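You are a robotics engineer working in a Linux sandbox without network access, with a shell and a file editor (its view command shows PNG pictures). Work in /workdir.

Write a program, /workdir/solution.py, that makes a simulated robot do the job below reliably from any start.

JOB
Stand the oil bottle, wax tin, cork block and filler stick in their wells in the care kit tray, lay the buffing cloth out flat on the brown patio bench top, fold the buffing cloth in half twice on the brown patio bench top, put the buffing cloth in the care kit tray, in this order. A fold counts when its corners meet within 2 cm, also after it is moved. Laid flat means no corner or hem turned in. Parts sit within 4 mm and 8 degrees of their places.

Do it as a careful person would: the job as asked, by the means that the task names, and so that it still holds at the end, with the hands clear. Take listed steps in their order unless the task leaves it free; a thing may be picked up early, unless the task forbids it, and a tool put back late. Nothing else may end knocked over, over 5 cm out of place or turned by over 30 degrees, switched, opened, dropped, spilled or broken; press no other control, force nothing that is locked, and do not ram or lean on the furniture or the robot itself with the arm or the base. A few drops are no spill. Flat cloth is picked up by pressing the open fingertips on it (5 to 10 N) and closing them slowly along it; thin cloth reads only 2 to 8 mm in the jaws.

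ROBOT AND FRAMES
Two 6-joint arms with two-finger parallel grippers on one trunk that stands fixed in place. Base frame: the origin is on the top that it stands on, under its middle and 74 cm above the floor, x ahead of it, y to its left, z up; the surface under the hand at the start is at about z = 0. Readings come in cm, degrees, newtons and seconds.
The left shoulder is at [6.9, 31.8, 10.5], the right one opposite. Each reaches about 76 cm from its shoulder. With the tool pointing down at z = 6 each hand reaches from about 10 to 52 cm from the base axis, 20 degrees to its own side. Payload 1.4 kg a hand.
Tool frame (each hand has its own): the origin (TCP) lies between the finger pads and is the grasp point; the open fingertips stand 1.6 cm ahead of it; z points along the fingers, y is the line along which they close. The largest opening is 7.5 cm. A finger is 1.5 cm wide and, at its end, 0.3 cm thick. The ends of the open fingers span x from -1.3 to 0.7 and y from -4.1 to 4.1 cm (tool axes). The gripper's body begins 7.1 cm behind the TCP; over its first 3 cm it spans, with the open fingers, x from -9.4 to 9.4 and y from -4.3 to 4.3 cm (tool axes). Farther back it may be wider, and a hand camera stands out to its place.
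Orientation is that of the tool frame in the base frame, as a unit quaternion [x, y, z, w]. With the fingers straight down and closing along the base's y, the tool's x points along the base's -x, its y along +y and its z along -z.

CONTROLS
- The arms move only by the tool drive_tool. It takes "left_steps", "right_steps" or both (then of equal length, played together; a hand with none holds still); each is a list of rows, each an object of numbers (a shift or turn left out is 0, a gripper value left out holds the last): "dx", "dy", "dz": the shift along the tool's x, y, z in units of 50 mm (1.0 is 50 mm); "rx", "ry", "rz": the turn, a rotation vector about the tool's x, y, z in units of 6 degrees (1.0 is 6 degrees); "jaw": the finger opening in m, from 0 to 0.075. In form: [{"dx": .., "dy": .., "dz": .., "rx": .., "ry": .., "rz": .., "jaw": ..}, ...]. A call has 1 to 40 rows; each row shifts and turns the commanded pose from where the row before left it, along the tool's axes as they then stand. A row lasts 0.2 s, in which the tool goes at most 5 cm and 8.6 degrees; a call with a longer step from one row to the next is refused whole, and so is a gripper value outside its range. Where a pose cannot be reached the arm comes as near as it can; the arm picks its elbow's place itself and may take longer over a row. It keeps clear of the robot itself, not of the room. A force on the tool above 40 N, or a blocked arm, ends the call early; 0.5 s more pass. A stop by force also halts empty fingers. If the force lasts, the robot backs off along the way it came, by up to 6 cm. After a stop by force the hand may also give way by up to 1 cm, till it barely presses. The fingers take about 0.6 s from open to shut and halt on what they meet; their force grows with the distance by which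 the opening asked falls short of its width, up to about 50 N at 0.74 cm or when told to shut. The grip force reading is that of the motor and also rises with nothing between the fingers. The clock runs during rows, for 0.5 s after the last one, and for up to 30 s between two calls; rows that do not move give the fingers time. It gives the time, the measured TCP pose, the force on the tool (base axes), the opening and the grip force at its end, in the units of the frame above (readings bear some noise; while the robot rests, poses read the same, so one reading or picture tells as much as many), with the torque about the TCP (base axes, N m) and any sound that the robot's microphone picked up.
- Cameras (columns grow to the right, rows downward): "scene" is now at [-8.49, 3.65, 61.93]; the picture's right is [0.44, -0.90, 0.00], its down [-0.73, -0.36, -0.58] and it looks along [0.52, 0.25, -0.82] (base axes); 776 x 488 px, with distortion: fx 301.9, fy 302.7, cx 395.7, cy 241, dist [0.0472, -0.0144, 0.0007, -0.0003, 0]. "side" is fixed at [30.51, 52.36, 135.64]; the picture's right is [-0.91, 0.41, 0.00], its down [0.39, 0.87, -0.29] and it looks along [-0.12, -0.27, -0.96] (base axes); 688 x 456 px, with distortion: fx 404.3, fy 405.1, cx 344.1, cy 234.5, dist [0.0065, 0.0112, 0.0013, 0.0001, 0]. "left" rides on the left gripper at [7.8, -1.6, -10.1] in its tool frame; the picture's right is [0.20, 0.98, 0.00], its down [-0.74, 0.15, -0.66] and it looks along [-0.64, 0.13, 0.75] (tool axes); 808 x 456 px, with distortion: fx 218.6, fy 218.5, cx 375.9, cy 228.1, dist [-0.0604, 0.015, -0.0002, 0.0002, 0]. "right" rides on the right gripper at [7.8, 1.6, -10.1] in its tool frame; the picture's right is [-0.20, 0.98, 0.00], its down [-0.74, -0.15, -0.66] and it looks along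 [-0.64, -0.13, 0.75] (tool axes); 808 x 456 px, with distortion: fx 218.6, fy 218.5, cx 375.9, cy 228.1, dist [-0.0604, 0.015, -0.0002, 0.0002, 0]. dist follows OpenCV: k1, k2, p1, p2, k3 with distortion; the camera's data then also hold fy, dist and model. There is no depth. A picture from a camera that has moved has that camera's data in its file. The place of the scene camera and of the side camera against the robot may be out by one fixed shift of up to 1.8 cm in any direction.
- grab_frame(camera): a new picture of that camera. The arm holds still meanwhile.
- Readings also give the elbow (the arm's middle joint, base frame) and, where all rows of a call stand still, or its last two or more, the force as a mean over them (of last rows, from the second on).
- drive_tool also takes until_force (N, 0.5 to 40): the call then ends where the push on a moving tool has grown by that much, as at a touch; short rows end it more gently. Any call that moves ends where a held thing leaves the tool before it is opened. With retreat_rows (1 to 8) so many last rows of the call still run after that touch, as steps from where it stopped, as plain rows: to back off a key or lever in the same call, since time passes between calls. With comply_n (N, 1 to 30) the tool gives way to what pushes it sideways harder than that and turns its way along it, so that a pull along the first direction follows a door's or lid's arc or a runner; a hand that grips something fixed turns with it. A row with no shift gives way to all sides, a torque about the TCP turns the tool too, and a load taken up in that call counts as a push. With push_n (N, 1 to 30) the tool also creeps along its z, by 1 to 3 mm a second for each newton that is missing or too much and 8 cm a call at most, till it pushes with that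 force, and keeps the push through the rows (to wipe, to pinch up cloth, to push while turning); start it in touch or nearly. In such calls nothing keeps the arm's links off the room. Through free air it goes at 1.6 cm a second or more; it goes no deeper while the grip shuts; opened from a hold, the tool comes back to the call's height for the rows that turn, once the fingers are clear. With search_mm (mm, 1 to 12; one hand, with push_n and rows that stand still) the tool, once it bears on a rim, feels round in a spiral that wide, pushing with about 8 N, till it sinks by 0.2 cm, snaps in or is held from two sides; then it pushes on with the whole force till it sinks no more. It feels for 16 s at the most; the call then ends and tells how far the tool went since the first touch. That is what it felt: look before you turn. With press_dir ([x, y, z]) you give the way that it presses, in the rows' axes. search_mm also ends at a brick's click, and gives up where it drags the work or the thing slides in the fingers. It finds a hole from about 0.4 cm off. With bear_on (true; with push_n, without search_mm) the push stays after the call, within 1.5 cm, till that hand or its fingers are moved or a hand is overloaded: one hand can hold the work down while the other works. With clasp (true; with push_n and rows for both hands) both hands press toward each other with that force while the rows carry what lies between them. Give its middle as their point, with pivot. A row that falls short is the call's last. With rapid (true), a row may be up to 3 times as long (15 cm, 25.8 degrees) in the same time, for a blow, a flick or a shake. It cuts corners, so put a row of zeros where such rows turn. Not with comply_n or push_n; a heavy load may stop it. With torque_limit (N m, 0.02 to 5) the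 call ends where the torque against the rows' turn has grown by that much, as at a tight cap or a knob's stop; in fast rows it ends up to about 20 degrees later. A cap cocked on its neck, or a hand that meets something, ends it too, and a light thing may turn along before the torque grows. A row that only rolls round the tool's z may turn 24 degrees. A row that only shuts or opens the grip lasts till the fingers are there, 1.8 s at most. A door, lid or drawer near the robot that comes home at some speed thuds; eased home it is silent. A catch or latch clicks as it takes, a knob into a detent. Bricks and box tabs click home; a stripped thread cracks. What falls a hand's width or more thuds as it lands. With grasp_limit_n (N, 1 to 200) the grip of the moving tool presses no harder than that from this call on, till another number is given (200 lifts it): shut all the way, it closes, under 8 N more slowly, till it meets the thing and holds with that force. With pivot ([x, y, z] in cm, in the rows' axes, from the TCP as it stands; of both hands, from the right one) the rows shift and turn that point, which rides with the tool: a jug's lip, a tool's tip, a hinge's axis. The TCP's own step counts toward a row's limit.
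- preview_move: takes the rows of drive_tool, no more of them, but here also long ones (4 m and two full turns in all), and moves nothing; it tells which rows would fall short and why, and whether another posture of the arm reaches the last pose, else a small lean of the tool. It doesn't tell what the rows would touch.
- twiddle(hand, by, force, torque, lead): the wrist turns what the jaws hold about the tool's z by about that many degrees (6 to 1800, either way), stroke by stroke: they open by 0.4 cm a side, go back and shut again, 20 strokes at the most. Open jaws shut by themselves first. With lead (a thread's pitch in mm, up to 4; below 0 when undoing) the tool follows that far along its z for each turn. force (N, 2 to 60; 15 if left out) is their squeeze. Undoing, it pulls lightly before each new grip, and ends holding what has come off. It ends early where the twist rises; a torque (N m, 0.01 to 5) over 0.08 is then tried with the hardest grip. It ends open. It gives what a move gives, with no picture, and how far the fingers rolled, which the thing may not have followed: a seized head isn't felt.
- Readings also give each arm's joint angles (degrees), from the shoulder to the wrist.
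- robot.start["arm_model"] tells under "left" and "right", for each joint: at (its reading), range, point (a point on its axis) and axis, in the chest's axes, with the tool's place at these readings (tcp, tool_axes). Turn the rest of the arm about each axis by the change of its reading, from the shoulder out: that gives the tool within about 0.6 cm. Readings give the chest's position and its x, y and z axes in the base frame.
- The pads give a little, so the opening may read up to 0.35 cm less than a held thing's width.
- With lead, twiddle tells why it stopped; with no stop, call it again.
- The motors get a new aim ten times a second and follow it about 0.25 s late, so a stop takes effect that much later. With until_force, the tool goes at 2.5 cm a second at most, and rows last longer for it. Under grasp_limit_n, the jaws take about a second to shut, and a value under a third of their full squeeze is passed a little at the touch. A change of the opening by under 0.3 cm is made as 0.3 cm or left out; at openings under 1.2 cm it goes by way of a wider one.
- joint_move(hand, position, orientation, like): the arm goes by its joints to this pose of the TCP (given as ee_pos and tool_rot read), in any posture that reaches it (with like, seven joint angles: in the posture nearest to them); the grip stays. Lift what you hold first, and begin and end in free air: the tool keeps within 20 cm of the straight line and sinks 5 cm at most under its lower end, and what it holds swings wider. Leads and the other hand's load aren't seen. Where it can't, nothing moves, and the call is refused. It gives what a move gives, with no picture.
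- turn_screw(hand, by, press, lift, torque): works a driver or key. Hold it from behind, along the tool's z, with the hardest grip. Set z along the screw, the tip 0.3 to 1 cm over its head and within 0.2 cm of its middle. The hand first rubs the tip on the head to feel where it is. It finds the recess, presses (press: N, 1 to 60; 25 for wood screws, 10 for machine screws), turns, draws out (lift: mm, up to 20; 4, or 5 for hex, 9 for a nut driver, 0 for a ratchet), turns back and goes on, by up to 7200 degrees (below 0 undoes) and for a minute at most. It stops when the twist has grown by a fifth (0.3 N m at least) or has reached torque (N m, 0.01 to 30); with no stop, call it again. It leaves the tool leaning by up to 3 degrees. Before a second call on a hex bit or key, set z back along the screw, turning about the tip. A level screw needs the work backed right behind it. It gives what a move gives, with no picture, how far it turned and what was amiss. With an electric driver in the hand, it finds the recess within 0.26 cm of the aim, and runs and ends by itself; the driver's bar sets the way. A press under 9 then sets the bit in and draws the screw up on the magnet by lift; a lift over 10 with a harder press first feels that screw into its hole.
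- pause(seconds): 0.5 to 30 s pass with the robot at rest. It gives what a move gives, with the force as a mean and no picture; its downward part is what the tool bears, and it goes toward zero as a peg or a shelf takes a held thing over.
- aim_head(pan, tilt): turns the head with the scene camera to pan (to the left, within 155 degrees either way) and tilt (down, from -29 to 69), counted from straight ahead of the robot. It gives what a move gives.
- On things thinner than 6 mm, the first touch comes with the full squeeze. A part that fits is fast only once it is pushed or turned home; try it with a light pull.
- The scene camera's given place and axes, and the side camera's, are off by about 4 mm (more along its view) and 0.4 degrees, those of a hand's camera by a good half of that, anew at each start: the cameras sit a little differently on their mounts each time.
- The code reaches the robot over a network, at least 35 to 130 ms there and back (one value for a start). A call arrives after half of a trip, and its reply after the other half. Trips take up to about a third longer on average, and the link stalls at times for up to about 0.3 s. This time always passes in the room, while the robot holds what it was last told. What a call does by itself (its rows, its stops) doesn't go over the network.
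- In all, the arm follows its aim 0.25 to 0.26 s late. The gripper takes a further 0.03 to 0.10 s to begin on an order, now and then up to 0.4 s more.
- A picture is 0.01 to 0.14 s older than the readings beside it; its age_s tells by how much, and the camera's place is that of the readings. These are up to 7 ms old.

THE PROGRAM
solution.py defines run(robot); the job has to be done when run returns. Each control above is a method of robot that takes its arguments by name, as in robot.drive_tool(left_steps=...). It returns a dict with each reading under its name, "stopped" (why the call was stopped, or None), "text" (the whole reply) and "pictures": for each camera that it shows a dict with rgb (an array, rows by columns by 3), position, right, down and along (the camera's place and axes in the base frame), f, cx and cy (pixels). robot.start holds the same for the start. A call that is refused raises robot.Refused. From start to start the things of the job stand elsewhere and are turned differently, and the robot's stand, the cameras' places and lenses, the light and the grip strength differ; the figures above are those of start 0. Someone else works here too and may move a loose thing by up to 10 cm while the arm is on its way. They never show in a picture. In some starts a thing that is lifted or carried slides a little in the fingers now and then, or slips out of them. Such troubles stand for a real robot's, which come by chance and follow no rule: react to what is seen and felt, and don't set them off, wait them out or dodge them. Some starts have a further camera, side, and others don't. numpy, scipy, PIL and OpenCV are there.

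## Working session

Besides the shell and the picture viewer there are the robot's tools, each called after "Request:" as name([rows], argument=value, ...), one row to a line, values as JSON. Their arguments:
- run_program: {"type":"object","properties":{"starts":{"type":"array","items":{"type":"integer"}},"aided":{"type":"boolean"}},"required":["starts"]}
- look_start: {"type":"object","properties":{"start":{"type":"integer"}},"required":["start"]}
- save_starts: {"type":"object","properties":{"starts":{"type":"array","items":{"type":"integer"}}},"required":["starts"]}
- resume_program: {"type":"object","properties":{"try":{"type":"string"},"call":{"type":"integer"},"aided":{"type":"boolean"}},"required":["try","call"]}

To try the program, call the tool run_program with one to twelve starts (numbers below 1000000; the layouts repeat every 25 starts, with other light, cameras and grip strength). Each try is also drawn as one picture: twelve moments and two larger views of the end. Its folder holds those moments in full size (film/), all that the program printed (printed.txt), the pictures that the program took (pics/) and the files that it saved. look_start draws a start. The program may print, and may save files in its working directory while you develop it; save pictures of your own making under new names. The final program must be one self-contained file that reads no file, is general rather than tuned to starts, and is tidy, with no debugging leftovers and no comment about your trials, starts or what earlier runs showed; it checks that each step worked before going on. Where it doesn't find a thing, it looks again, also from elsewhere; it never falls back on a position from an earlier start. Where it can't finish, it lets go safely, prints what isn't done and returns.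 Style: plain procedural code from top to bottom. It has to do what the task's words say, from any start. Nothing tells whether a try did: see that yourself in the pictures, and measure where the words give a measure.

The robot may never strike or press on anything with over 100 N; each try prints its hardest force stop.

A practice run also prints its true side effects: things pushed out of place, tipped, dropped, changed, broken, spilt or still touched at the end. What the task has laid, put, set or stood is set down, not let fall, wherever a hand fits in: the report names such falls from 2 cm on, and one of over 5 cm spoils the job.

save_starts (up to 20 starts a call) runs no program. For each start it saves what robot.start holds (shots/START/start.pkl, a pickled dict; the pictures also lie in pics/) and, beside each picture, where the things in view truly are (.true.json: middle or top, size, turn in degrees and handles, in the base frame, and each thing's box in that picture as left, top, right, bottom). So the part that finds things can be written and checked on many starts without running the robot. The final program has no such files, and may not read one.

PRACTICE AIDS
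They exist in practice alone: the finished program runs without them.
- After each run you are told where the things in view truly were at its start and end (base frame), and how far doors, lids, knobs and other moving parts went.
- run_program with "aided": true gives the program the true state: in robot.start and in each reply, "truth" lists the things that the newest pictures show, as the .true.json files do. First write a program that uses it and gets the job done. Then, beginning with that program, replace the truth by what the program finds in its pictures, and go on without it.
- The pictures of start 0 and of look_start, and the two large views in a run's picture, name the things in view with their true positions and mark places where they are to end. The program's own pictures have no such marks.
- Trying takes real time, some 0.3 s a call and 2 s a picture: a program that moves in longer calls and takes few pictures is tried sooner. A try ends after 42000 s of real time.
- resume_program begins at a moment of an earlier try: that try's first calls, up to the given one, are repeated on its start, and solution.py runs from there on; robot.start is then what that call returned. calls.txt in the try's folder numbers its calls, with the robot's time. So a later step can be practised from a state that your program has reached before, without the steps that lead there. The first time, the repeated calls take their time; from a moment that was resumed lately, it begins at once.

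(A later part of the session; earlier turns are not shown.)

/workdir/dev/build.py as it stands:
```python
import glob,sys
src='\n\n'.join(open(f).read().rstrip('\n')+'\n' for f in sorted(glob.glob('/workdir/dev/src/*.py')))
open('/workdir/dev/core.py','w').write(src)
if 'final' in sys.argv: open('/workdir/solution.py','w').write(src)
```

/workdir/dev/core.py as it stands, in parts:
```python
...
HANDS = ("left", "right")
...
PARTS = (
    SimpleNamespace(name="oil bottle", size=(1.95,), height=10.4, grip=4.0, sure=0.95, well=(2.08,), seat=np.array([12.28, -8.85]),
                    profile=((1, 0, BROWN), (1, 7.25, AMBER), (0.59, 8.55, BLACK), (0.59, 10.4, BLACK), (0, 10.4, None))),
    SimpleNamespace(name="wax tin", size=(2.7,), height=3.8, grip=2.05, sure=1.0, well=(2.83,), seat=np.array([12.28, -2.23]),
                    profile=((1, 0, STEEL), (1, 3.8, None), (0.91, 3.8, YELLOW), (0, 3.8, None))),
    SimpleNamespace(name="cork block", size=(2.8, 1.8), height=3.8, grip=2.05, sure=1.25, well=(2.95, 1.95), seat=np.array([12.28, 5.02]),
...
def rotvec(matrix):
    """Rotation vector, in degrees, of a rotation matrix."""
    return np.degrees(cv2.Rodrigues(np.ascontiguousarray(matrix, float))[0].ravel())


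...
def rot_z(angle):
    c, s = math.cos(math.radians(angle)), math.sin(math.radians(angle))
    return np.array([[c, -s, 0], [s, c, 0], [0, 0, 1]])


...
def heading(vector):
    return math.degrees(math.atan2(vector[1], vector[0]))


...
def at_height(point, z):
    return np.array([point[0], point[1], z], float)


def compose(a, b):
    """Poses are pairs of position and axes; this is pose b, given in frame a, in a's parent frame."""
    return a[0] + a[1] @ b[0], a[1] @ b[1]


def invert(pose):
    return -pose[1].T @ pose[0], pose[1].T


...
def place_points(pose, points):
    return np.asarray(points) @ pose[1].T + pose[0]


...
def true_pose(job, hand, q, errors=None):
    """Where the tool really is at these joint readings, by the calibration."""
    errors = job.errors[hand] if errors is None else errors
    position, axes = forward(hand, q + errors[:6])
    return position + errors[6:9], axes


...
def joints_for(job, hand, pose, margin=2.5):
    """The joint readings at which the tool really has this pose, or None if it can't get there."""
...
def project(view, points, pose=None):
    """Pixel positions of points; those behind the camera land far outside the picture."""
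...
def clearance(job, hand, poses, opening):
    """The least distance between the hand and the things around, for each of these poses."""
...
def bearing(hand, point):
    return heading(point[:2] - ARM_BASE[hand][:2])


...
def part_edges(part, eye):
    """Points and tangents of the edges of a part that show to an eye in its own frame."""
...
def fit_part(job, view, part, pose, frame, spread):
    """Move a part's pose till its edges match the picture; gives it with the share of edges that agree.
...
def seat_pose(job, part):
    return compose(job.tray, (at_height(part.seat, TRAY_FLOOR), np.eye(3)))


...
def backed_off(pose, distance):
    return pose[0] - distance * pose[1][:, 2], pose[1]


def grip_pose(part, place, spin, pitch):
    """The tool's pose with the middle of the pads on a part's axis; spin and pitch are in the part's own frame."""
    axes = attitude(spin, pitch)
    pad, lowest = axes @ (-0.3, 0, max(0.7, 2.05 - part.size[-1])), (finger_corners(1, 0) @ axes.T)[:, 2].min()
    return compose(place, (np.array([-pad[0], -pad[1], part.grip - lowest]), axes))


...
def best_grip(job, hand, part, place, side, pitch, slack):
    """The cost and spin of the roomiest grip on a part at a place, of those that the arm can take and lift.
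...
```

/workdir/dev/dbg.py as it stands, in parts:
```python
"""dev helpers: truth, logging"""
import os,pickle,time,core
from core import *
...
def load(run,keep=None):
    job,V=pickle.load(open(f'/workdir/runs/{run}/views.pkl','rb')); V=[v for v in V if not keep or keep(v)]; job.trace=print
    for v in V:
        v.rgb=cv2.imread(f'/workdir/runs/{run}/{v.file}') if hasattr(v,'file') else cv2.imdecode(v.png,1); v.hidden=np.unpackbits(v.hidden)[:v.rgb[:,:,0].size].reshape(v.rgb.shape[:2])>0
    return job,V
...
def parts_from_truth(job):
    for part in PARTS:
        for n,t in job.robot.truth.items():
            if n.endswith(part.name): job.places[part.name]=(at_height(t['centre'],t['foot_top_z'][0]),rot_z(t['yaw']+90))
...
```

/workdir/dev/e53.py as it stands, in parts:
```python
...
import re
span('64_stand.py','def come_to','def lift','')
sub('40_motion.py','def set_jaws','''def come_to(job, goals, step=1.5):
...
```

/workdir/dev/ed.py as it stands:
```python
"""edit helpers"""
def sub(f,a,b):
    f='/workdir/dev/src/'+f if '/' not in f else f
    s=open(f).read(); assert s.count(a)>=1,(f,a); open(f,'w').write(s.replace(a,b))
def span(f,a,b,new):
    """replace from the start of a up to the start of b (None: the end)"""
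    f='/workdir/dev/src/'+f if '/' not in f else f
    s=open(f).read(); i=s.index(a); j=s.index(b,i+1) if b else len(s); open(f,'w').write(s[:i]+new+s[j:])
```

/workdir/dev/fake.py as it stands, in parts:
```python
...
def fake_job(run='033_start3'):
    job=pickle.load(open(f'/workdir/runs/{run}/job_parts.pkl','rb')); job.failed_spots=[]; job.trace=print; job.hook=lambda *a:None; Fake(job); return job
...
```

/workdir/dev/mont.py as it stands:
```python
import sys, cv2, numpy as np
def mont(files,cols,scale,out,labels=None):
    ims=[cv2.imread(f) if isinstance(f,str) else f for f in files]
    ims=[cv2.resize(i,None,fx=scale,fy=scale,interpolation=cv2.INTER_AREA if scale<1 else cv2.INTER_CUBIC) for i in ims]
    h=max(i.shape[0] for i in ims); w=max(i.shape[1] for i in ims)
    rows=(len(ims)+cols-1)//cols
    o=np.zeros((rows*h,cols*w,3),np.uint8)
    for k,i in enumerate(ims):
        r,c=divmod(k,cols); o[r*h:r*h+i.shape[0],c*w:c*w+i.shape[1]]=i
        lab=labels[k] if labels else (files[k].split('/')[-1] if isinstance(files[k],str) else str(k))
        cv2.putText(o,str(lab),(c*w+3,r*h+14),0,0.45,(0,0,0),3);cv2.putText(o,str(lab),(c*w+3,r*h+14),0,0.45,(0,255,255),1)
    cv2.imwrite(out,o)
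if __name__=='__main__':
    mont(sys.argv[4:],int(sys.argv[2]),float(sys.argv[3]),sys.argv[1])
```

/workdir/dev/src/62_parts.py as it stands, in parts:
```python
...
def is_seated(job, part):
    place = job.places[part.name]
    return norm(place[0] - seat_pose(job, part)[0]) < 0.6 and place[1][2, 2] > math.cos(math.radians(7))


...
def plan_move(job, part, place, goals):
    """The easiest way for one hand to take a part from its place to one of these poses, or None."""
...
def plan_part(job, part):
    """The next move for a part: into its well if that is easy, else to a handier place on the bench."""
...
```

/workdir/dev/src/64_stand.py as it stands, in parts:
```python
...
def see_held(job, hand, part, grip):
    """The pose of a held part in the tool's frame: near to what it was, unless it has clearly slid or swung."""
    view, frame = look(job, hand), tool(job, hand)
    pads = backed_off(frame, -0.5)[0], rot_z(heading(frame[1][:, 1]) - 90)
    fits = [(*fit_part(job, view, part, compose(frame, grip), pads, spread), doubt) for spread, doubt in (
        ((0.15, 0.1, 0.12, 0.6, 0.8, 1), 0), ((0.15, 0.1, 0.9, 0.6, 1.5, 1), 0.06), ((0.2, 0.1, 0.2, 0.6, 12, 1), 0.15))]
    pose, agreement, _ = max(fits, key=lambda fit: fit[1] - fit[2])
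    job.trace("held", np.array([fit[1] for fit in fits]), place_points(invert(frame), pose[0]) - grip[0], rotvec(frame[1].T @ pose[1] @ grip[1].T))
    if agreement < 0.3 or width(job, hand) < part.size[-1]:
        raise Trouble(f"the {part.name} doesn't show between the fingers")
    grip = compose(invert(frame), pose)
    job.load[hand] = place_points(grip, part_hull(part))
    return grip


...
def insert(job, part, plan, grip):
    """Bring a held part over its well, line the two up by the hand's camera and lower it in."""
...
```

```bash
cd /workdir/dev; cat src/62_parts.py; grep -v "^down\|^off\|^known\|^held" ../runs/042_start100/log.txt | head -30 | cut -c1-150; echo; grep -n "filler\|TROUBLE\|tray \[" ../runs/042_start110/log.txt | grep -v known | head -40 | cut -c1-170
```

```text
# --------------------------------------------------------------------------- planning how to move a part


def seat_pose(job, part):
    return compose(job.tray, (at_height(part.seat, TRAY_FLOOR), np.eye(3)))


def is_seated(job, part):
    place = job.places[part.name]
    return norm(place[0] - seat_pose(job, part)[0]) < 0.6 and place[1][2, 2] > math.cos(math.radians(7))


def above(pose, height):
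    return pose[0] + height * UP, pose[1]


def backed_off(pose, distance):
    return pose[0] - distance * pose[1][:, 2], pose[1]


def grip_pose(part, place, spin, pitch):
    """The tool's pose with the middle of the pads on a part's axis; spin and pitch are in the part's own frame."""
    axes = attitude(spin, pitch)
    pad, lowest = axes @ (-0.3, 0, max(0.7, 2.05 - part.size[-1])), (finger_corners(1, 0) @ axes.T)[:, 2].min()
    return compose(place, (np.array([-pad[0], -pad[1], part.grip - lowest]), axes))


def way_out(part, pitch):
    """How far the open hand has to back off from a grip to be clear of the part."""
    cosine, sine = np.abs(direction(pitch))
    return (part.height - part.grip) * cosine + part.size[0] * sine + 2.0


def best_grip(job, hand, part, place, side, pitch, slack):
    """The cost and spin of the roomiest grip on a part at a place, of those that the arm can take and lift.

    side tells across which of a block's sides the jaws close, slack how much wider than the part they open.
    """
    askew = (0, 12, -12) if slack > RELEASE_SLACK else (0,)
    spins = [(spin, 0) for spin in range(0, 360, 12)] if len(part.size) == 1 else [
        (90 * side + turn + off, abs(off) / 2) for turn in (0, 180) for off in askew]
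    opening, options = min(7.5, 2 * part.size[-1 - side] + slack), []
    for spin, cost in spins:
        pose = grip_pose(part, place, spin, pitch)
        poses = [pose, (pose[0] + at_height(direction(bearing(hand, pose[0])), 5), pose[1]),
                 *(backed_off(pose, share * way_out(part, pitch)) for share in (0.5, 1))]
        lowest = min(place_points(pose, finger_corners(way, opening))[:, 2].min() for way in (1, -1))
        if lowest > ground_level(job, pose[0]) % TRAY_HEIGHT - 0.25 and all(joints_for(job, hand, pose, 5) is not None for pose in poses):
            room = clearance(job, hand, poses, opening).min()
            if room > 0.05:
                tilt, roll = math.degrees(math.acos(min(1.0, -pose[1][2, 2]))), joints_for(job, hand, pose)[5]
                options.append((cost + 4 / min(room + 0.6, 3) + (roll / 70) ** 2 + (tilt / 23) ** 2, spin))
    return min(options, default=(math.inf, None))


def plan_move(job, part, place, goals):
    """The easiest way for one hand to take a part from its place to one of these poses, or None."""
    plans = []
    pitches = range(-20, 45, 4) if place[1][2, 2] > 0.7 else [way * pitch for way in (1, -1) for pitch in range(42, 133, 6)]
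    for hand, side, pitch in itertools.product(HANDS, range(len(part.size)), pitches):
        cost, spin = best_grip(job, hand, part, place, side, pitch, min(GRIP_SLACK, 2 * part.size[-1]))
        for goal in goals if spin is not None else ():
            goal_cost, goal_spin = best_grip(job, hand, part, goal, side, pitch, RELEASE_SLACK)
            if goal_spin is not None:
                tried = sum(old.hand == hand and abs(old.pitch - pitch) < 5 for old in job.failed_plans)
                plans.append(SimpleNamespace(
                    cost=cost + goal_cost + side + 1.5 * tried, hand=hand, span=2 * part.size[-1 - side], place=place, spin=spin, pitch=pitch,
                    goal=goal, goal_axes=grip_pose(part, goal, goal_spin, pitch)[1], way_out=way_out(part, pitch)))
    return min(plans, key=lambda plan: plan.cost, default=None)


def free_spots(job):
    """Points of the bench with much room round them, near enough for both arms."""
    spots = grid_points((24, 38), (-21, 0), 3).reshape(-1, 3)
    room = np.min([distance_to(thing, spots) for thing in obstacles(job)], axis=0)
    return spots[np.argsort(np.linalg.norm(spots - ARM_BASE["left"], axis=1) - 4 * np.minimum(room, 9))[:2]]


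def plan_part(job, part):
    """The next move for a part: into its well if that is easy, else to a handier place on the bench."""
    place = job.places.pop(part.name)
    plan = plan_move(job, part, place, [seat_pose(job, part)]) if place[1][2, 2] > 0.7 else None
    if not plan or plan.cost > 11.5:
        spots = free_spots(job)
        plan = (plan_move(job, part, place, [(spot, rot_z(bearing("left", spot))) for spot in spots]) or plan
                or plan_move(job, part, place, [lying_pose(part, spots[0], yaw) for yaw in (30, 210)]))
    job.places[part.name] = place
    if not plan:
        raise Trouble("it is out of reach")
    return plan
tray [-0.01  0.    0.  ]
spot oil bottle False 1.37
spot wax tin False 1.54
spot cork block False 1.71
spot filler stick False 1.48
plan oil bottle True left 4.7 20 0 3.9 [53.4 29.7 -0. ] [-0. -0.  1.]
hover 0.66 [ 0.22  0.33 -0.42]
tray [ 0. -0.  0.]
DONE oil bottle 102.0 64
tray [-0.  0.  0.]
plan wax tin True left 9.9 28 336 5.4 [45.64 -4.61 -0.05] [-0.  0.  1.]
hover 0.55 [ 0.46 -0.1   0.28]
tray [-0.01 -0.    0.  ]
DONE wax tin 144.4 92
tray [-0.  0.  0.]
TROUBLE it is out of reach
tray [ 0. -0.  0.]
TROUBLE it is out of reach
tray [0. 0. 0.]
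TROUBLE it is out of reach
tray [-0.  0.  0.]
TROUBLE it is out of reach
tray [ 0. -0.  0.]
TROUBLE it is out of reach
tray [ 0. -0.  0.]
TROUBLE it is out of reach
tray [0. 0. 0.]
TROUBLE it is out of reach
tray [-0. -0.  0.]
TROUBLE it is out of reach

1:tray [-0.  0.  0.]
9:spot filler stick False 1.49
21:tray [-0.    0.01  0.  ]
27:tray [-0. -0.  0.]
36:tray [0. 0. 0.]
54:tray [-0. -0.  0.]
60:tray [ 0.   -0.01  0.  ]
69:tray [0. 0. 0.]
85:tray [-0. -0.  0.]
91:tray [-0. -0.  0.]
96:plan filler stick True left 6.3 24 312 1.8 [43.33 -7.46 -0.04] [-0.  0.  1.]
107:tray [0. 0. 0.]
113:spot filler stick False 0.82
114:spot filler stick True 0.91
117:spot filler stick False 0.69
118:spot filler stick True 1.05
121:spot filler stick False 0.75
122:spot filler stick True 1.16
123:plan filler stick False left 9.4 -102 168 1.8 [49.15 27.25  3.21] [-1.    0.06  0.  ]
125:TROUBLE the fingers missed the filler stick
126:tray [0.02 0.02 0.  ]
131:plan filler stick False left 10.9 -102 168 1.8 [49.16 27.2   3.19] [-1.    0.07  0.  ]
133:TROUBLE the fingers missed the filler stick
134:tray [-0.   -0.24  0.  ]
139:plan filler stick False left 8.6 -96 168 1.8 [49.17 27.08  3.15] [-1.    0.07  0.  ]
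141:TROUBLE the fingers missed the filler stick
142:tray [0.03 0.34 0.  ]
147:plan filler stick False left 12.5 -102 168 1.8 [49.18 27.11  3.19] [-1.    0.08  0.  ]
149:TROUBLE the fingers missed the filler stick
150:tray [-0.01 -0.22  0.  ]
155:plan filler stick False left 10.4 -96 168 1.8 [49.22 27.04  3.18] [-1.    0.08  0.  ]
157:TROUBLE the fingers missed the filler stick
158:tray [-0.  -0.2  0. ]
163:plan filler stick False left 8.9 -90 168 1.8 [49.24 26.93  3.15] [-1.    0.07  0.  ]
165:TROUBLE the filler stick isn't where it was
166:tray [-0.  0.  0.]
171:plan filler stick False left 10.8 -90 168 1.8 [49.27 26.87  3.14] [-1.    0.07  0.  ]
173:TROUBLE the fingers missed the filler stick
174:tray [0.01 0.01 0.  ]
179:plan filler stick False left 11.9 -96 168 1.8 [49.28 26.84  3.14] [-1.    0.08  0.  ]
```

```bash
cd /workdir/dev; sed -n 96,123p ../runs/042_start110/log.txt | cut -c1-170; cat showp.py; cat > t70.py <<'E'
from dbg import *
job,V=load('042_start100',lambda v:False); print(job.tray[0],{k:(p[0].round(1),round(heading(p[1][:,0]))) for k,p in job.places.items()})
part=PARTS[2]; place=job.places.pop(part.name)
for h in HANDS:
  for side in (0,1):
    print(h,side,[(p,*np.round(best_grip(job,h,part,place,side,p,2.4)[0:1],1)) for p in range(-20,45,4) if best_grip(job,h,part,place,side,p,2.4)[1] is not None], 'goal',[p for p in range(-20,45,4) if best_grip(job,h,part,seat_pose(job,part),side,p,1)[1] is not None])
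    for turn in (0,180):
      for p in (20,28,36):
        pose=grip_pose(part,place,90*side+turn,p); print('   ',turn,p,round(heading(pose[1][:,1])-90),joints_for(job,h,pose,-20) is not None and joints_for(job,h,pose,-20).round(),clearance(job,h,[pose],min(7.5,2*part.size[-1-side]+2.4)).round(1))
E
python3 t70.py
```

```text
plan filler stick True left 6.3 24 312 1.8 [43.33 -7.46 -0.04] [-0.  0.  1.]
hover 0.69 [ 0.39 -0.07 -0.03]
held [0.13 0.33 0.13] [0.75 0.07 1.45] [-0.12  0.26 -0.04]
held [0.37 0.41 0.57] [ 1.08  0.13 -0.3 ] [-0.25  8.09  0.01]
off [ 0.01 -0.47  5.02] [ 0.11  0.73 35.81]
off [ 0.07 -0.18  2.98] [-0.13  0.22 35.9 ]
off [-0.04  0.06  2.34] [ 0.3  -0.11 36.14]
down [ 0.07 -0.08  0.38]
down [ 0.07 -0.08  0.38]
down [ 0.07 -0.08  0.38]
down [ 0.1   0.06 -0.45]
tray [0. 0. 0.]
known oil bottle 0.88 0.36
known wax tin 0.8 0.57
known cork block 0.85 0.51
known filler stick 0.42 0.02
known filler stick 0.42 0.02
spot filler stick False 0.82
spot filler stick True 0.91
known filler stick 0.35 0.03
known filler stick 0.35 0.03
spot filler stick False 0.69
spot filler stick True 1.05
known filler stick 0.35 0.02
known filler stick 0.35 0.02
spot filler stick False 0.75
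spot filler stick True 1.16
plan filler stick False left 9.4 -102 168 1.8 [49.15 27.25  3.21] [-1.    0.06  0.  ]
"""showp.py run:idx,idx ... : hand pictures with part fits (idx counts pictures having fits from hand cams)"""
import sys; sys.path.insert(0,'/workdir/dev')
from dbg import *
from mont import mont
ims=[];lab=[]
for a in sys.argv[1:]:
    run,idx=a.split(':'); job,V=load(run); W=[v for v in V if v.cam in HANDS and (getattr(v,'fits',None) or v.tag)]
    for i in map(int,idx.split(',')):
        v=W[i]; k=1.25; x0,y0=206,40; im=v.rgb[:,:,::-1].copy(); im[v.hidden]=(im[v.hidden]*.8+(25,0,0)).astype(np.uint8)
        im=cv2.resize(im[y0:y0+256,x0:x0+340],None,fx=k,fy=k,interpolation=cv2.INTER_CUBIC)
        for name,pose,cam in getattr(v,'fits',[])[-1:]:
            part=[p for p in PARTS if p.name==name][0]
            pts,_=part_edges(part,place_points(invert(pose),cam[0]))
            for u in project(v,place_points(pose,pts),cam): cv2.circle(im,tuple(((u-(x0,y0)+.5)*k-.5).round().astype(int)),0,(0,255,0),-1)
        ims.append(im); lab.append(f'{run[9:]}:{i}')
mont(ims,3,1,'/workdir/dev/m1.png',lab)
[32.67 17.03  0.  ] {'oil bottle': (array([45. ,  8.4,  0.4]), 0), 'wax tin': (array([44.8, 14.8,  0.5]), 0), 'filler stick': (array([42.3, 34.8, -0. ]), 0), 'cork block': (array([55.1, 11.3, -0.1]), 15)}
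left 0 [] goal [4, 8, 12, 16, 20, 24, 28, 32, 36, 40, 44]
    0 20 15 [-22.  59. -55. -19.  11.  35.] [-1.7]
    0 28 15 [-24.  47. -30. -37.  17.  35.] [-1.6]
    0 36 15 [-25.  40. -15. -52.  22.  34.] [-1.8]
    180 20 -165 False [3.2]
    180 28 -165 False [3.7]
    180 36 -165 False [3.8]
left 1 [(32, np.float64(10.9)), (36, np.float64(5.7)), (40, np.float64(8.6)), (44, np.float64(16.0))] goal []
    0 20 -255 False [1.3]
    0 28 -255 False [1.5]
    0 36 -255 False [1.6]
    180 20 -75 False [1.1]
    180 28 -75 [-16.  55. -46. -22. -24. -56.] [1.]
    180 36 -75 [-14.  49. -32. -34. -31. -56.] [0.9]
right 0 [] goal []
    0 20 15 False [-2.]
    0 28 15 False [-1.8]
    0 36 15 False [-2.1]
    180 20 -165 False [3.2]
    180 28 -165 False [3.7]
    180 36 -165 False [3.8]
right 1 [] goal []
    0 20 -255 False [1.3]
    0 28 -255 False [1.5]
    0 36 -255 False [1.6]
    180 20 -75 False [1.1]
    180 28 -75 False [1.]
    180 36 -75 False [0.9]
```

View /workdir/runs/042_start110/film.png

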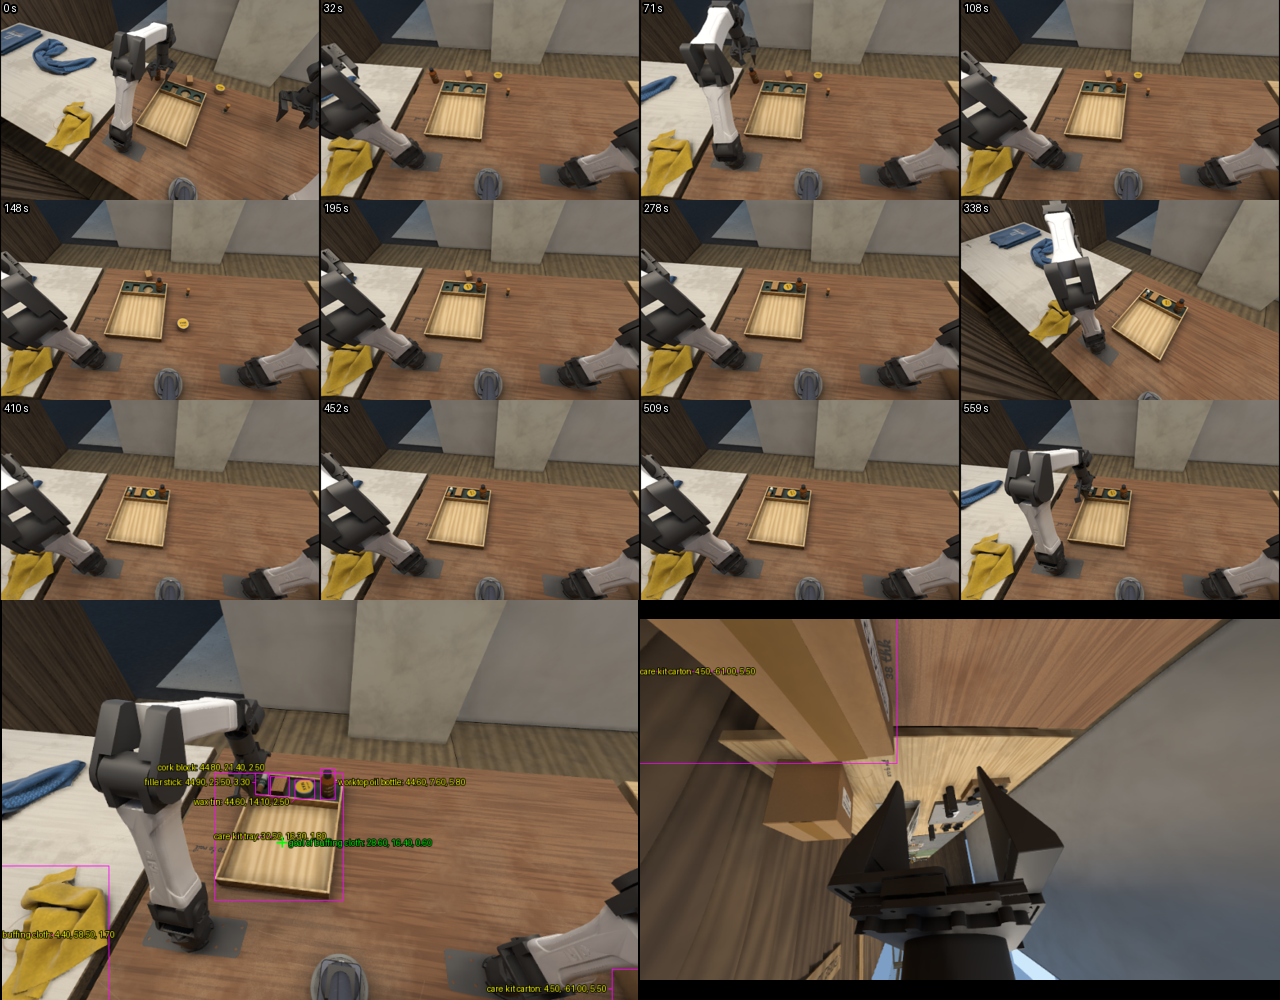

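```bash
cd /workdir/dev; cat > t71.py <<'E'
from dbg import *
from mont import mont
job,V=load('042_start110'); W=[(i,v) for i,v in enumerate(V) if v.cam in HANDS and 285<v.reading['time']<385]
print([(i,v.reading['time'],v.reading['left_width']) for i,v in W])
mont([cv2.resize(v.rgb[60:260,270:490,::-1],None,fx=1.6,fy=1.6,interpolation=cv2.INTER_CUBIC) for i,v in W],4,1,'/workdir/dev/m1.png',[str(i) for i,v in W])
E
python3 t71.py; cat src/60_part_sight.py
```

```text
[(44, 288.4, 3.63), (45, 297.8, 1.7), (46, 303.2, 1.7), (47, 305.9, 1.7), (48, 308.6, 1.7), (49, 311.0, 1.7), (53, 350.9, 3.6), (55, 374.1, 3.6)]
# --------------------------------------------------------------------------- seeing the parts


def band_normals(part, band, normals):
    """The normals of one band of a part's profile, for the normals of its outline."""
    (share, z, _), (next_share, next_z, _) = part.profile[band:band + 2]
    out, up = unit((next_z - z, (share - next_share) * part.size[-1]))
    return np.c_[normals * out, np.full(len(normals), up)]


def part_surface(part):
    """Points on a part's coloured bands, with their normals, bands and colours."""
    ring, normals = outline(part.size, spacing=1.0)
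    patches = []
    for band, ((share, z, colour), (next_share, next_z, _)) in enumerate(zip(part.profile, part.profile[1:])):
        for t in (0.2, 0.5, 0.8) * (colour is not None):
            points = np.c_[ring * (share + t * (next_share - share)), np.full(len(ring), z + t * (next_z - z))]
            patches.append((points, band_normals(part, band, normals), np.full(len(ring), band), [colour] * len(ring)))
    return [np.concatenate(column) for column in zip(*patches)]


def part_edges(part, eye):
    """Points and tangents of the edges of a part that show to an eye in its own frame."""
    ring, normals = outline(part.size, spacing=0.3)
    points, tangents, below = [], [], np.tile(-UP, (len(ring), 1))
    for band, ((share, z, _), (next_share, next_z, _)) in enumerate(zip(part.profile, part.profile[1:])):
        level, above = np.c_[ring * share, np.full(len(ring), z)], band_normals(part, band, normals)
        sight = (eye - level) / norm(eye)
        shows = np.maximum((sight * below).sum(1), (sight * above).sum(1)) > 0.15
        points.append(level[shows])
        tangents.append(np.c_[-normals[:, 1], normals[:, 0], np.zeros(len(ring))][shows])
        below = above
        if next_share != share:
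            continue
        if len(part.size) == 2:
            sides = [signs * part.size for signs in np.array([(1, 1), (1, -1), (-1, 1), (-1, -1)])
                     if np.any(signs * eye[:2] > np.add(part.size, 1))]
        else:
            angle = math.degrees(math.acos(min(1.0, share * part.size[0] / norm(eye[:2]))))
            sides = [share * part.size[0] * direction(heading(eye) + way * angle) for way in (1, -1) if angle > 40]
        for side in sides:
            points.append(np.array([at_height(side, height) for height in np.arange(z + 0.3, next_z - 0.2, 0.3)]))
            tangents.append(np.tile(UP, (len(points[-1]), 1)))
    return np.concatenate(points), np.concatenate(tangents)


def log_colours(view, sigma):
    """Brightness, red over green and green over blue, as logarithms."""
    r, g, b = cv2.split(np.log(smooth(view, sigma) + 10))
    return cv2.merge([(r + 2 * g + b) / 4, r - g, g - b])


def bench_colours(job, view):
    """The picture's colours against those of the bare bench in it."""
    image = log_colours(view, 0.7)
    ground = grid_points((16, 54), (-45, 38), 1.5).reshape(-1, 3)
    pixels = project(view, ground[~inside(np.add(TRAY_HALF, 3), (0, 0), place_points(invert(job.tray), ground))])
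    colours = sample(image, pixels[visible(view, pixels)])
    return image - np.median(colours, axis=0)


def ground_level(job, points):
    """The height of what lies under points: the bench, the tray's floor, its rack or its walls."""
    local = place_points(invert(job.tray), points)
    return np.select([inside(BAY_HALF, BAY_CENTRE, local), inside(RACK_HALF, RACK_CENTRE, local), inside(TRAY_HALF, (0, 0), local)],
                     [TRAY_FLOOR, RACK_TOP, TRAY_HEIGHT], 0.0)


def in_sight(job, view, points):
    """Which points show in a picture, hidden neither by the hand nor by the tray."""
    eye, level = view.pose[0], ground_level(job, points)
    at_rim = eye + (points - eye) * ((TRAY_HEIGHT - eye[2]) / np.minimum(points[..., 2:] - eye[2], -1e-3))
    clear = (points[..., 2] > TRAY_HEIGHT) | ((ground_level(job, at_rim) == level) & ((points[..., 2] > level) | (level < 1)))
    return visible(view, project(view, points)) & clear


def likeness(job, view, image, part, origins, axes, stride):
    """How much more the picture looks like the part than like the bench (-1 to 1), with the part at each origin."""
    points, normals, bands, colours = (column[::stride] for column in part_surface(part))
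    points, normals = points @ axes.T + origins[:, None], normals @ axes.T
    sight = view.pose[0] - points
    shows = ((sight * normals).sum(-1) > 0.25 * np.linalg.norm(sight, axis=-1)) & in_sight(job, view, points)
    shade, colours, loose = 1 - np.maximum(normals[:, 2:], 0), colours[:, :3], colours[:, 3:]
    spread = loose * ((0.14, 0.06, 0.08) + shade * (0.14, 0.02, 0.02) + np.abs(colours) * (0, 0.15, 0.25))
    seen = sample(image, project(view, points))
    match = np.exp(-0.5 * (((seen - colours - shade * SHADE) / spread) ** 2).sum(-1))
    match -= np.exp(-0.5 * ((seen / (0.14, 0.05, 0.06)) ** 2).sum(-1))
    return np.mean([(match * shows)[:, bands == band].sum(1) / (shows[:, bands == band].sum(1) + 0.5)
                    for band in set(bands)], axis=0)


def fit_part(job, view, part, pose, frame, spread):
    """Move a part's pose till its edges match the picture; gives it with the share of edges that agree.

    spread tells how far it may be shifted along and turned about each axis of the frame.
    """
    image, local, spread = smooth(view, 0.7), compose(invert(frame), pose), np.array(spread)

    def moved(change):
        return compose(frame, compose((change[:3], rot(change[3:])), local))

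    points, tangents = part_edges(part, place_points(invert(pose), view.pose[0]))
    along = project(view, place_points(pose, points + 0.02 * tangents)) - project(view, place_points(pose, points))
    across = 1.5 * along[:, ::-1] * (1, -1) / np.linalg.norm(along, axis=1)[:, None]
    tries = np.random.default_rng(0).normal(0, 1.2, (1500, 6)) * np.linspace(0, 1, 1500)[:, None] ** 0.2
    world = np.array([place_points(moved(change * spread), points) for change in tries])
    pixels = project(view, world)
    steps = np.linalg.norm(sample(image, pixels + across) - sample(image, pixels - across), axis=-1)
    scores = (np.tanh(steps / 25) * in_sight(job, view, world)).mean(1) - 0.004 * (tries ** 2).sum(1)
    fits = []
    for change in tries[np.argsort(-scores)[:4]] * spread:
        for reach in (4, 3, 2):
            pose = moved(change)
            points, tangents = part_edges(part, place_points(invert(pose), view.pose[0]))
            world, tangents = place_points(pose, points), tangents @ pose[1].T
            shows = in_sight(job, view, world)
            found, pixels, across = find_edges(view, image, world, tangents, np.cross(tangents, view.pose[0] - world), shows, reach)

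            def misfit(x):
                off = ((project(view, place_points(moved(x), points[found])) - pixels) * across).sum(1)
                return np.r_[off / np.hypot(1, 2 * off / reach), 2 * x / spread]

            fit = least_squares(misfit, change, max_nfev=8)
            change = fit.x
        fits.append((moved(change), np.count_nonzero(np.abs(fit.fun[:-6]) < 0.6) / max(30, shows.sum())))
    return max(fits, key=lambda fit: fit[1])


def part_hull(part):
    """Points all round a part, in its own frame."""
    ring = outline(np.add(part.size, 0.2), spacing=1.0)[0]
    return np.array([at_height(point, z) for point in ring for z in np.linspace(0, part.height, 4)])


def hide_part(view, part, pose):
    """Mark the pixels that a part covers."""
    pixels = project(view, place_points(pose, part_hull(part)))
    view.hidden = cv2.fillConvexPoly(view.hidden.astype(np.uint8), cv2.convexHull(pixels.astype(np.int32)), 1) > 0


def lying_pose(part, middle, yaw):
    """The pose of a round part that lies over this point of the ground, its top towards a heading."""
    axes = rot_z(yaw) @ rot_y(90)
    return middle + part.size[0] * UP - axes[:, 2] * part.height / 2, axes


def spot_part(job, view, part, lying=False):
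    """The pose of a part anywhere in a picture, standing or lying, or None."""
    image, guesses = bench_colours(job, view), []
    ground = grid_points((16, 64), (-50, 54), 0.6).reshape(-1, 3)
    ground[:, 2] = ground_level(job, ground)
    ground = ground[ground[:, 2] < TRAY_HEIGHT]
    for other in PARTS:
        if other is not part and other.name in job.places and is_seated(job, other):
            ground = ground[np.linalg.norm(ground - job.places[other.name][0], axis=1) > 3.5]
    for yaw in range(0, 360, 15) if lying else range(0, 180, 12 if len(part.size) == 2 else 180):
        offset, axes = lying_pose(part, np.zeros(3), yaw) if lying else (0, rot_z(yaw))
        near = ground[np.argsort(-likeness(job, view, image, part, ground + offset, axes, 7))[:60]] + offset
        near = (near[:, None] + grid_points((-0.2, 0.2), (-0.2, 0.2), 0.2).reshape(-1, 3)).reshape(-1, 3)
        scores = likeness(job, view, image, part, near, axes, 1)
        guesses += [(scores[k], (near[k], axes)) for k in np.argsort(-scores)[:200]]
    guesses.sort(key=lambda guess: -guess[0])
    fits = []
    while guesses and len(fits) < 3:
        score, pose = guesses[0]
        middle = place_points(pose, UP * part.height / 2)
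        pose, agreement = fit_part(job, view, part, pose, (middle, np.eye(3)), (0.25, 0.25, 0.05, 0.3, 0.3, 5))
        fits.append((score + agreement, pose))
        guesses = [guess for guess in guesses if norm(guess[1][0] - pose[0]) > 2]
    score, pose = max(fits, key=lambda fit: fit[0])
    job.trace("spot", part.name, lying, round(score, 2))
    return pose if score > part.sure else None
```

View /workdir/dev/m1.png

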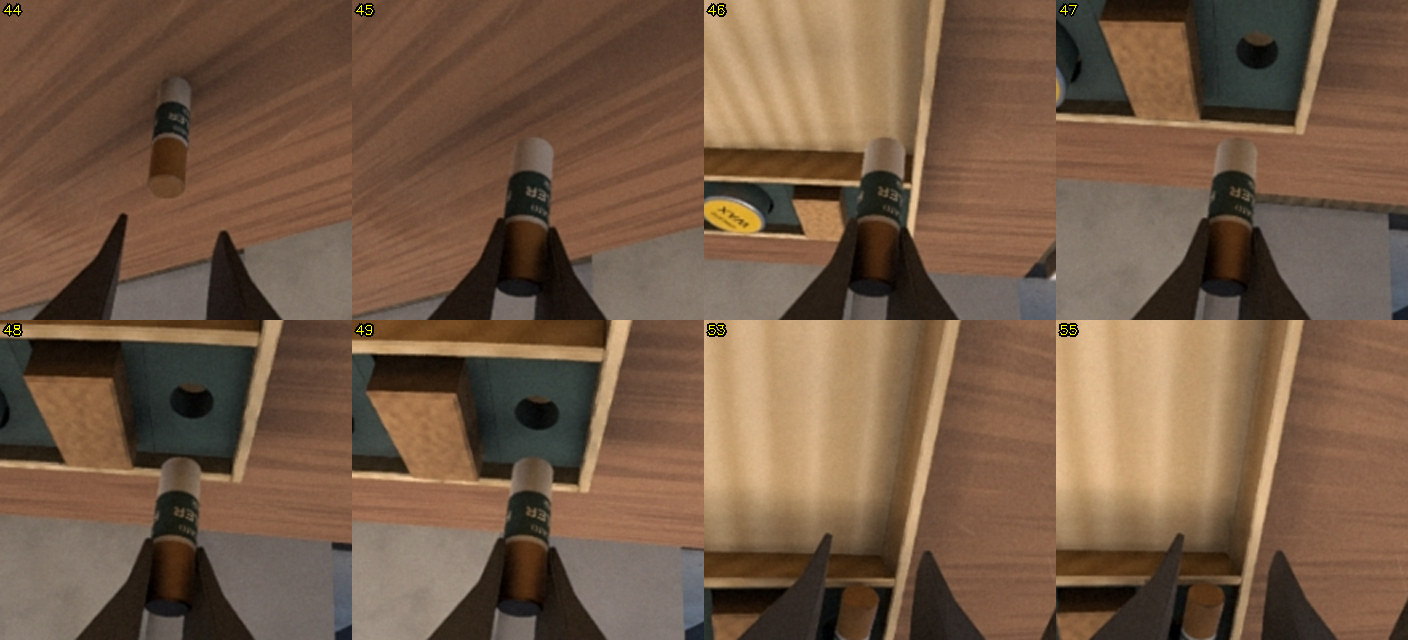

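```bash
cd /workdir/dev; cat > t72.py <<'E'
from dbg import *
from mont import mont
job,V=load('042_start110'); part=PARTS[3]; ims=[]
for i in (43,44,45,46): print(i,V[i].cam,{k:x for k,x in V[i].truth['filler stick'].items() if k in('centre','foot_top_z','tilt','yaw')},V[i].pose[0])
place=(np.array([43.33,-7.46,-.04])+(.39,-.07,-.03),np.eye(3)); grip=compose(invert(grip_pose(part,place,312,24)),place); print(grip[0])
def draw(v,pose):
    k=3; im=cv2.resize(v.rgb[100:250,330:440,::-1],None,fx=k,fy=k,interpolation=cv2.INTER_CUBIC); pts,_=part_edges(part,place_points(invert(pose),v.pose[0]))
    for u in project(v,place_points(pose,pts)): cv2.circle(im,tuple(((u-(330,100)+.5)*k-.5).round().astype(int)),1,(0,255,0),-1)
    ims.append(im)
draw(V[44],place)
for i in (45,46):
    v=V[i]; frame=true_pose(job,'left',v.q); pads=backed_off(frame,-0.5)[0], rot_z(heading(frame[1][:, 1]) - 90)
    if i==45: draw(v,compose(frame,grip))
    for sp in ((0.15,0.1,0.12,0.6,0.8,1),(.3,.15,.3,1.5,2,1),(.4,.2,.9,2,3,1),(.3,.15,.3,1.5,12,1)):
        p,a=fit_part(job,v,part,compose(frame,grip),pads,sp); print(i,sp,round(a,2),(p[0]-compose(frame,grip)[0])@pads[1],rotvec(pads[1].T@p[1]@compose(frame,grip)[1].T@pads[1])); draw(v,p)
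mont(ims,5,.8,'/workdir/dev/m1.png',['']*len(ims))
E
python3 t72.py; grep -h "^held" ../runs/042_*/log.txt ../runs/033_*/log.txt| awk '{print $2,$3,$4}' | tr -d '[]' | awk '{b=($1>=$2-0.06&&$1>=$3-0.15)?0:(($2-0.06>$3-0.15)?1:2); n[b]++; if(b>0||$1<.45)print b,$0} END{for(k in n)print "n",k,n[k]}' | tr '\n' ';'
```

```text
43 scene {'centre': [42.9, -7.3, 3.4], 'yaw': -99.0, 'tilt': 0, 'foot_top_z': [0.0, 6.8]} [-5.86  0.88 62.75]
44 left {'centre': [42.9, -7.3, 3.4], 'yaw': -99.0, 'tilt': 0, 'foot_top_z': [0.0, 6.8]} [33.38  1.86 17.01]
45 left {'centre': [43.3, -7.2, 8.2], 'yaw': -101.0, 'tilt': 2, 'foot_top_z': [4.7, 11.6]} [34.54  0.11 16.48]
46 left {'centre': [32.8, 27.6, 11.6], 'yaw': -65.0, 'tilt': 1, 'foot_top_z': [8.2, 15.1]} [21.32 28.49 19.98]
[1.77 0.   5.79]
45 (0.15, 0.1, 0.12, 0.6, 0.8, 1) 0.12 [0.02 0.04 0.02] [ 0.07 -0.05  0.03]
45 (0.3, 0.15, 0.3, 1.5, 2, 1) 0.74 [0.26 0.37 0.27] [ 1.67 -1.03  0.09]
45 (0.4, 0.2, 0.9, 2, 3, 1) 0.73 [0.17 0.36 0.38] [ 1.73 -1.33  0.05]
45 (0.3, 0.15, 0.3, 1.5, 12, 1) 0.81 [0.31 0.37 0.28] [ 1.7  -2.63  0.11]
46 (0.15, 0.1, 0.12, 0.6, 0.8, 1) 0.06 [-0.01  0.03  0.  ] [0.07 0.02 0.02]
46 (0.3, 0.15, 0.3, 1.5, 2, 1) 0.5 [0.2  0.31 0.28] [ 1.3  -0.6   0.07]
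46 (0.4, 0.2, 0.9, 2, 3, 1) 0.52 [-0.39  0.28 -1.05] [0.96 1.03 0.04]
46 (0.3, 0.15, 0.3, 1.5, 12, 1) 0.61 [0.36 0.3  0.26] [ 1.28 -2.89  0.09]
1 0.48 0.54 0.54;1 0.42 0.67 0.65;0 0.38 0.44 0.43;1 0.46 0.78 0.64;1 0.65 0.72 0.77;2 0.72 0.75 0.88;1 0.64 0.72 0.78;2 0.41 0.59 0.68;1 0.69 0.81 0.81;0 0.33 0.33 0.42;1 0.41 0.58 0.65;1 0.67 0.79 0.79;1 0.52 0.63 0.62;1 0.67 0.74 0.72;1 0.65 0.72 0.67;1 0.28 0.64 0.53;1 0.29 0.41 0.4;0 0.38 0.44 0.41;1 0.53 0.61 0.58;1 0.64 0.75 0.69;1 0.51 0.61 0.68;1 0.73 0.83 0.81;0 0.42 0.44 0.44;1 0.49 0.61 0.6;1 0.57 0.72 0.75;1 0.13 0.33 0.13;2 0.37 0.41 0.57;2 0.5 0.56 0.66;0 0.4 0.4 0.38;2 0.35 0.37 0.52;1 0.69 0.94 0.84;1 0.5 0.68 0.68;1 0.65 0.73 0.69;1 0.78 0.88 0.85;1 0.78 0.85 0.83;1 0.77 0.85 0.83;1 0.39 0.51 0.47;1 0.48 0.64 0.67;1 0.6 0.67 0.73;1 0.52 0.62 0.68;1 0.64 0.81 0.7;n 0 140;n 1 31;n 2 5;
```

View /workdir/dev/m1.png

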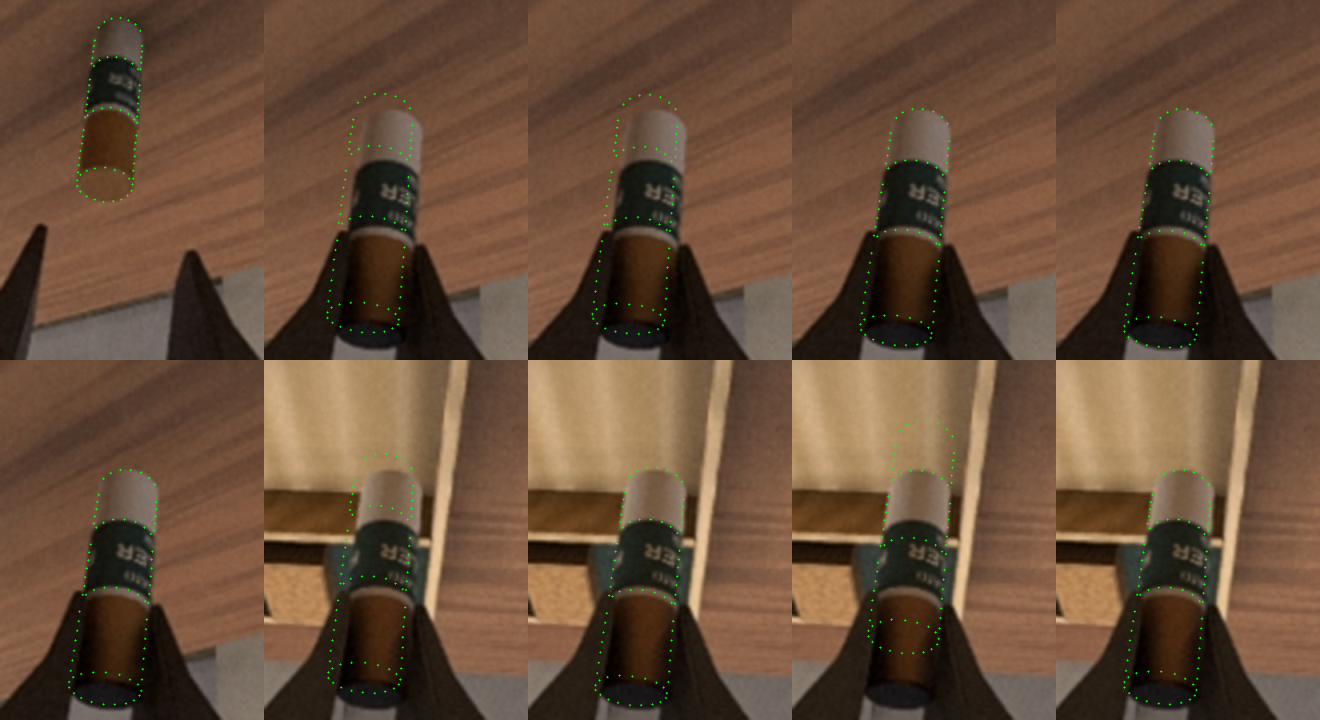

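```bash
cd /workdir/dev; python3 - <<'E'
import sys; sys.path.insert(0,'/workdir/dev')
from ed import *
sub('64_stand.py','''((0.15, 0.1, 0.12, 0.6, 0.8, 1), 0), ((0.15, 0.1, 0.9, 0.6, 1.5, 1), 0.06), ((0.2, 0.1, 0.2, 0.6, 12, 1), 0.15))]''','''((0.15, 0.1, 0.12, 0.6, 0.8, 1), 0), ((0.3, 0.18, 0.3, 1.2, 1.5, 1), 0.06),
        ((0.2, 0.15, 0.9, 0.8, 1.5, 1), 0.1), ((0.2, 0.15, 0.2, 0.8, 12, 1), 0.18))]''')
sub('64_stand.py','if agreement < 0.3 or width','if agreement < 0.34 or width')
sub('62_parts.py','''        plan = (plan_move(job, part, place, [(spot, rot_z(bearing("left", spot))) for spot in spots]) or plan
''','''        turns = (0,) if len(part.size) == 1 else (0, 45, -45)
        plan = (plan_move(job, part, place, [(spot, rot_z(bearing("left", spot) + turn)) for spot in spots for turn in turns]) or plan
''')
E
python3 build.py; ls ../shots/0/pics; cat > t73.py <<'E'
from fake import *
import json,glob
job=fake_job(); job.errors={h:np.zeros(15) for h in HANDS}; job.failed_plans=[]; rng=np.random.default_rng(int(sys.argv[1]))
for s in range(25):
    T={}
    for f in glob.glob(f'/workdir/shots/{s}/pics/*.true.json'):
        j=json.load(open(f)); T.update({t['name']+str('top' in t):t for t in (j if isinstance(j,list) else j['things'])})
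    job.robot.truth={k[:-5]:t for k,t in T.items() if k.endswith('False')}; job.places={}
    job.tray=(at_height(job.robot.truth['care kit tray']['centre'],0),np.eye(3)); parts_from_truth(job); out=[]
    for part in PARTS:
        if part.name not in job.places: out.append('unseen'); continue
        seq=[]
        for k in range(5):
            try: p=plan_part(job,part)
            except Trouble: seq.append('FAIL'); break
            job.places[part.name]=p.goal; seq.append(f'{p.hand[0]}{p.cost:.0f}')
            if is_seated(job,part): break
        job.places[part.name]=seat_pose(job,part); out.append('>'.join(seq))
    print(s,out,flush=True)
E
time python3 t73.py 0
```

```text
000_left.json
000_left.png
000_left.true.json
000_right.json
000_right.png
000_right.true.json
000_scene.json
000_scene.png
000_scene.true.json
000_side.json
000_side.png
000_side.true.jsonTraceback (most recent call last):
  File "/workdir/dev/t73.py", line 3, in <module>
    job=fake_job(); job.errors={h:np.zeros(15) for h in HANDS}; job.failed_plans=[]; rng=np.random.default_rng(int(sys.argv[1]))
                                                                                                                   ^^^
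NameError: name 'sys' is not defined. Did you forget to import 'sys'?

real	0m0.502s
user	0m0.633s
sys	0m0.048s
```

```bash
cd /workdir/dev; sed -i 's/^import os,pickle,time,core/import os,sys,pickle,time,core/' dbg.py; time python3 t73.py 0
```

```text
Traceback (most recent call last):
  File "/workdir/dev/t73.py", line 9, in <module>
    job.tray=(at_height(job.robot.truth['care kit tray']['centre'],0),np.eye(3)); parts_from_truth(job); out=[]
                        ~~~~~~~~~~~~~~~^^^^^^^^^^^^^^^^^
KeyError: 'care kit tray'

real	0m0.423s
user	0m0.560s
sys	0m0.036s
```

```bash
cd /workdir/dev; python3 -c "
import json
j=json.load(open('/workdir/shots/0/pics/000_scene.true.json')); print(str(j)[:1500])"; head -20 truth.py
```

```text
{'time_s': 0.0, 'things': [{'name': 'worktop oil bottle', 'centre': [53.2, 29.5, 5.2], 'size': [3.9, 3.9, 10.4], 'yaw': -67.0, 'tilt': 0, 'foot_top_z': [0.0, 10.4], 'box': [400, 151, 415, 186]}, {'name': 'wax tin', 'centre': [45.4, -4.7, 1.9], 'size': [5.4, 5.4, 3.8], 'yaw': -56.0, 'tilt': 0, 'foot_top_z': [0.0, 3.8], 'box': [508, 226, 536, 252]}, {'name': 'cork block', 'centre': [54.7, 11.2, 1.9], 'size': [3.6, 5.6, 3.8], 'yaw': -75.0, 'tilt': 0, 'foot_top_z': [0.0, 3.8], 'box': [462, 182, 479, 207]}, {'name': 'filler stick', 'centre': [42.1, 34.7, 3.4], 'size': [1.8, 1.8, 6.8], 'yaw': 131.0, 'tilt': 0, 'foot_top_z': [0.0, 6.8], 'box': [369, 182, 377, 204]}, {'name': 'buffing cloth', 'centre': [10.1, 65.9, 2.1], 'corners': [[22.6, 69.8, 0.1], [19.0, 75.7, 0.8], [-2.6, 70.9, 0.1], [4.7, 54.9, 2.5]], 'top_z': 7.3, 'own_corners': [[22.6, 69.8, 0.1], [10.0, 71.5, 0.1], [-2.6, 70.9, 0.1], [6.6, 54.9, 0.1]], 'lies_open': 0.23, 'box': [139, 204, 233, 297]}, {'name': 'brown patio bench top', 'top': [27.0, -15.0, 0.0], 'size': [118.0, 68.0],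 'yaw': -90.0}, {'name': 'care kit tray', 'top': [28.6, 17.0, 0.6], 'size': [24.0, 23.6], 'yaw': -90.0}]}
import json,glob,numpy as np
def things(s):
    T={}
    for f in glob.glob(f'/workdir/shots/{s}/pics/*.true.json'):
        j=json.load(open(f)); j=j if isinstance(j,list) else j['things']
        for t in j:
            if 'centre' in t or 'middle' in t or t['name'] not in T: T[t['name']]=t
    return T
```

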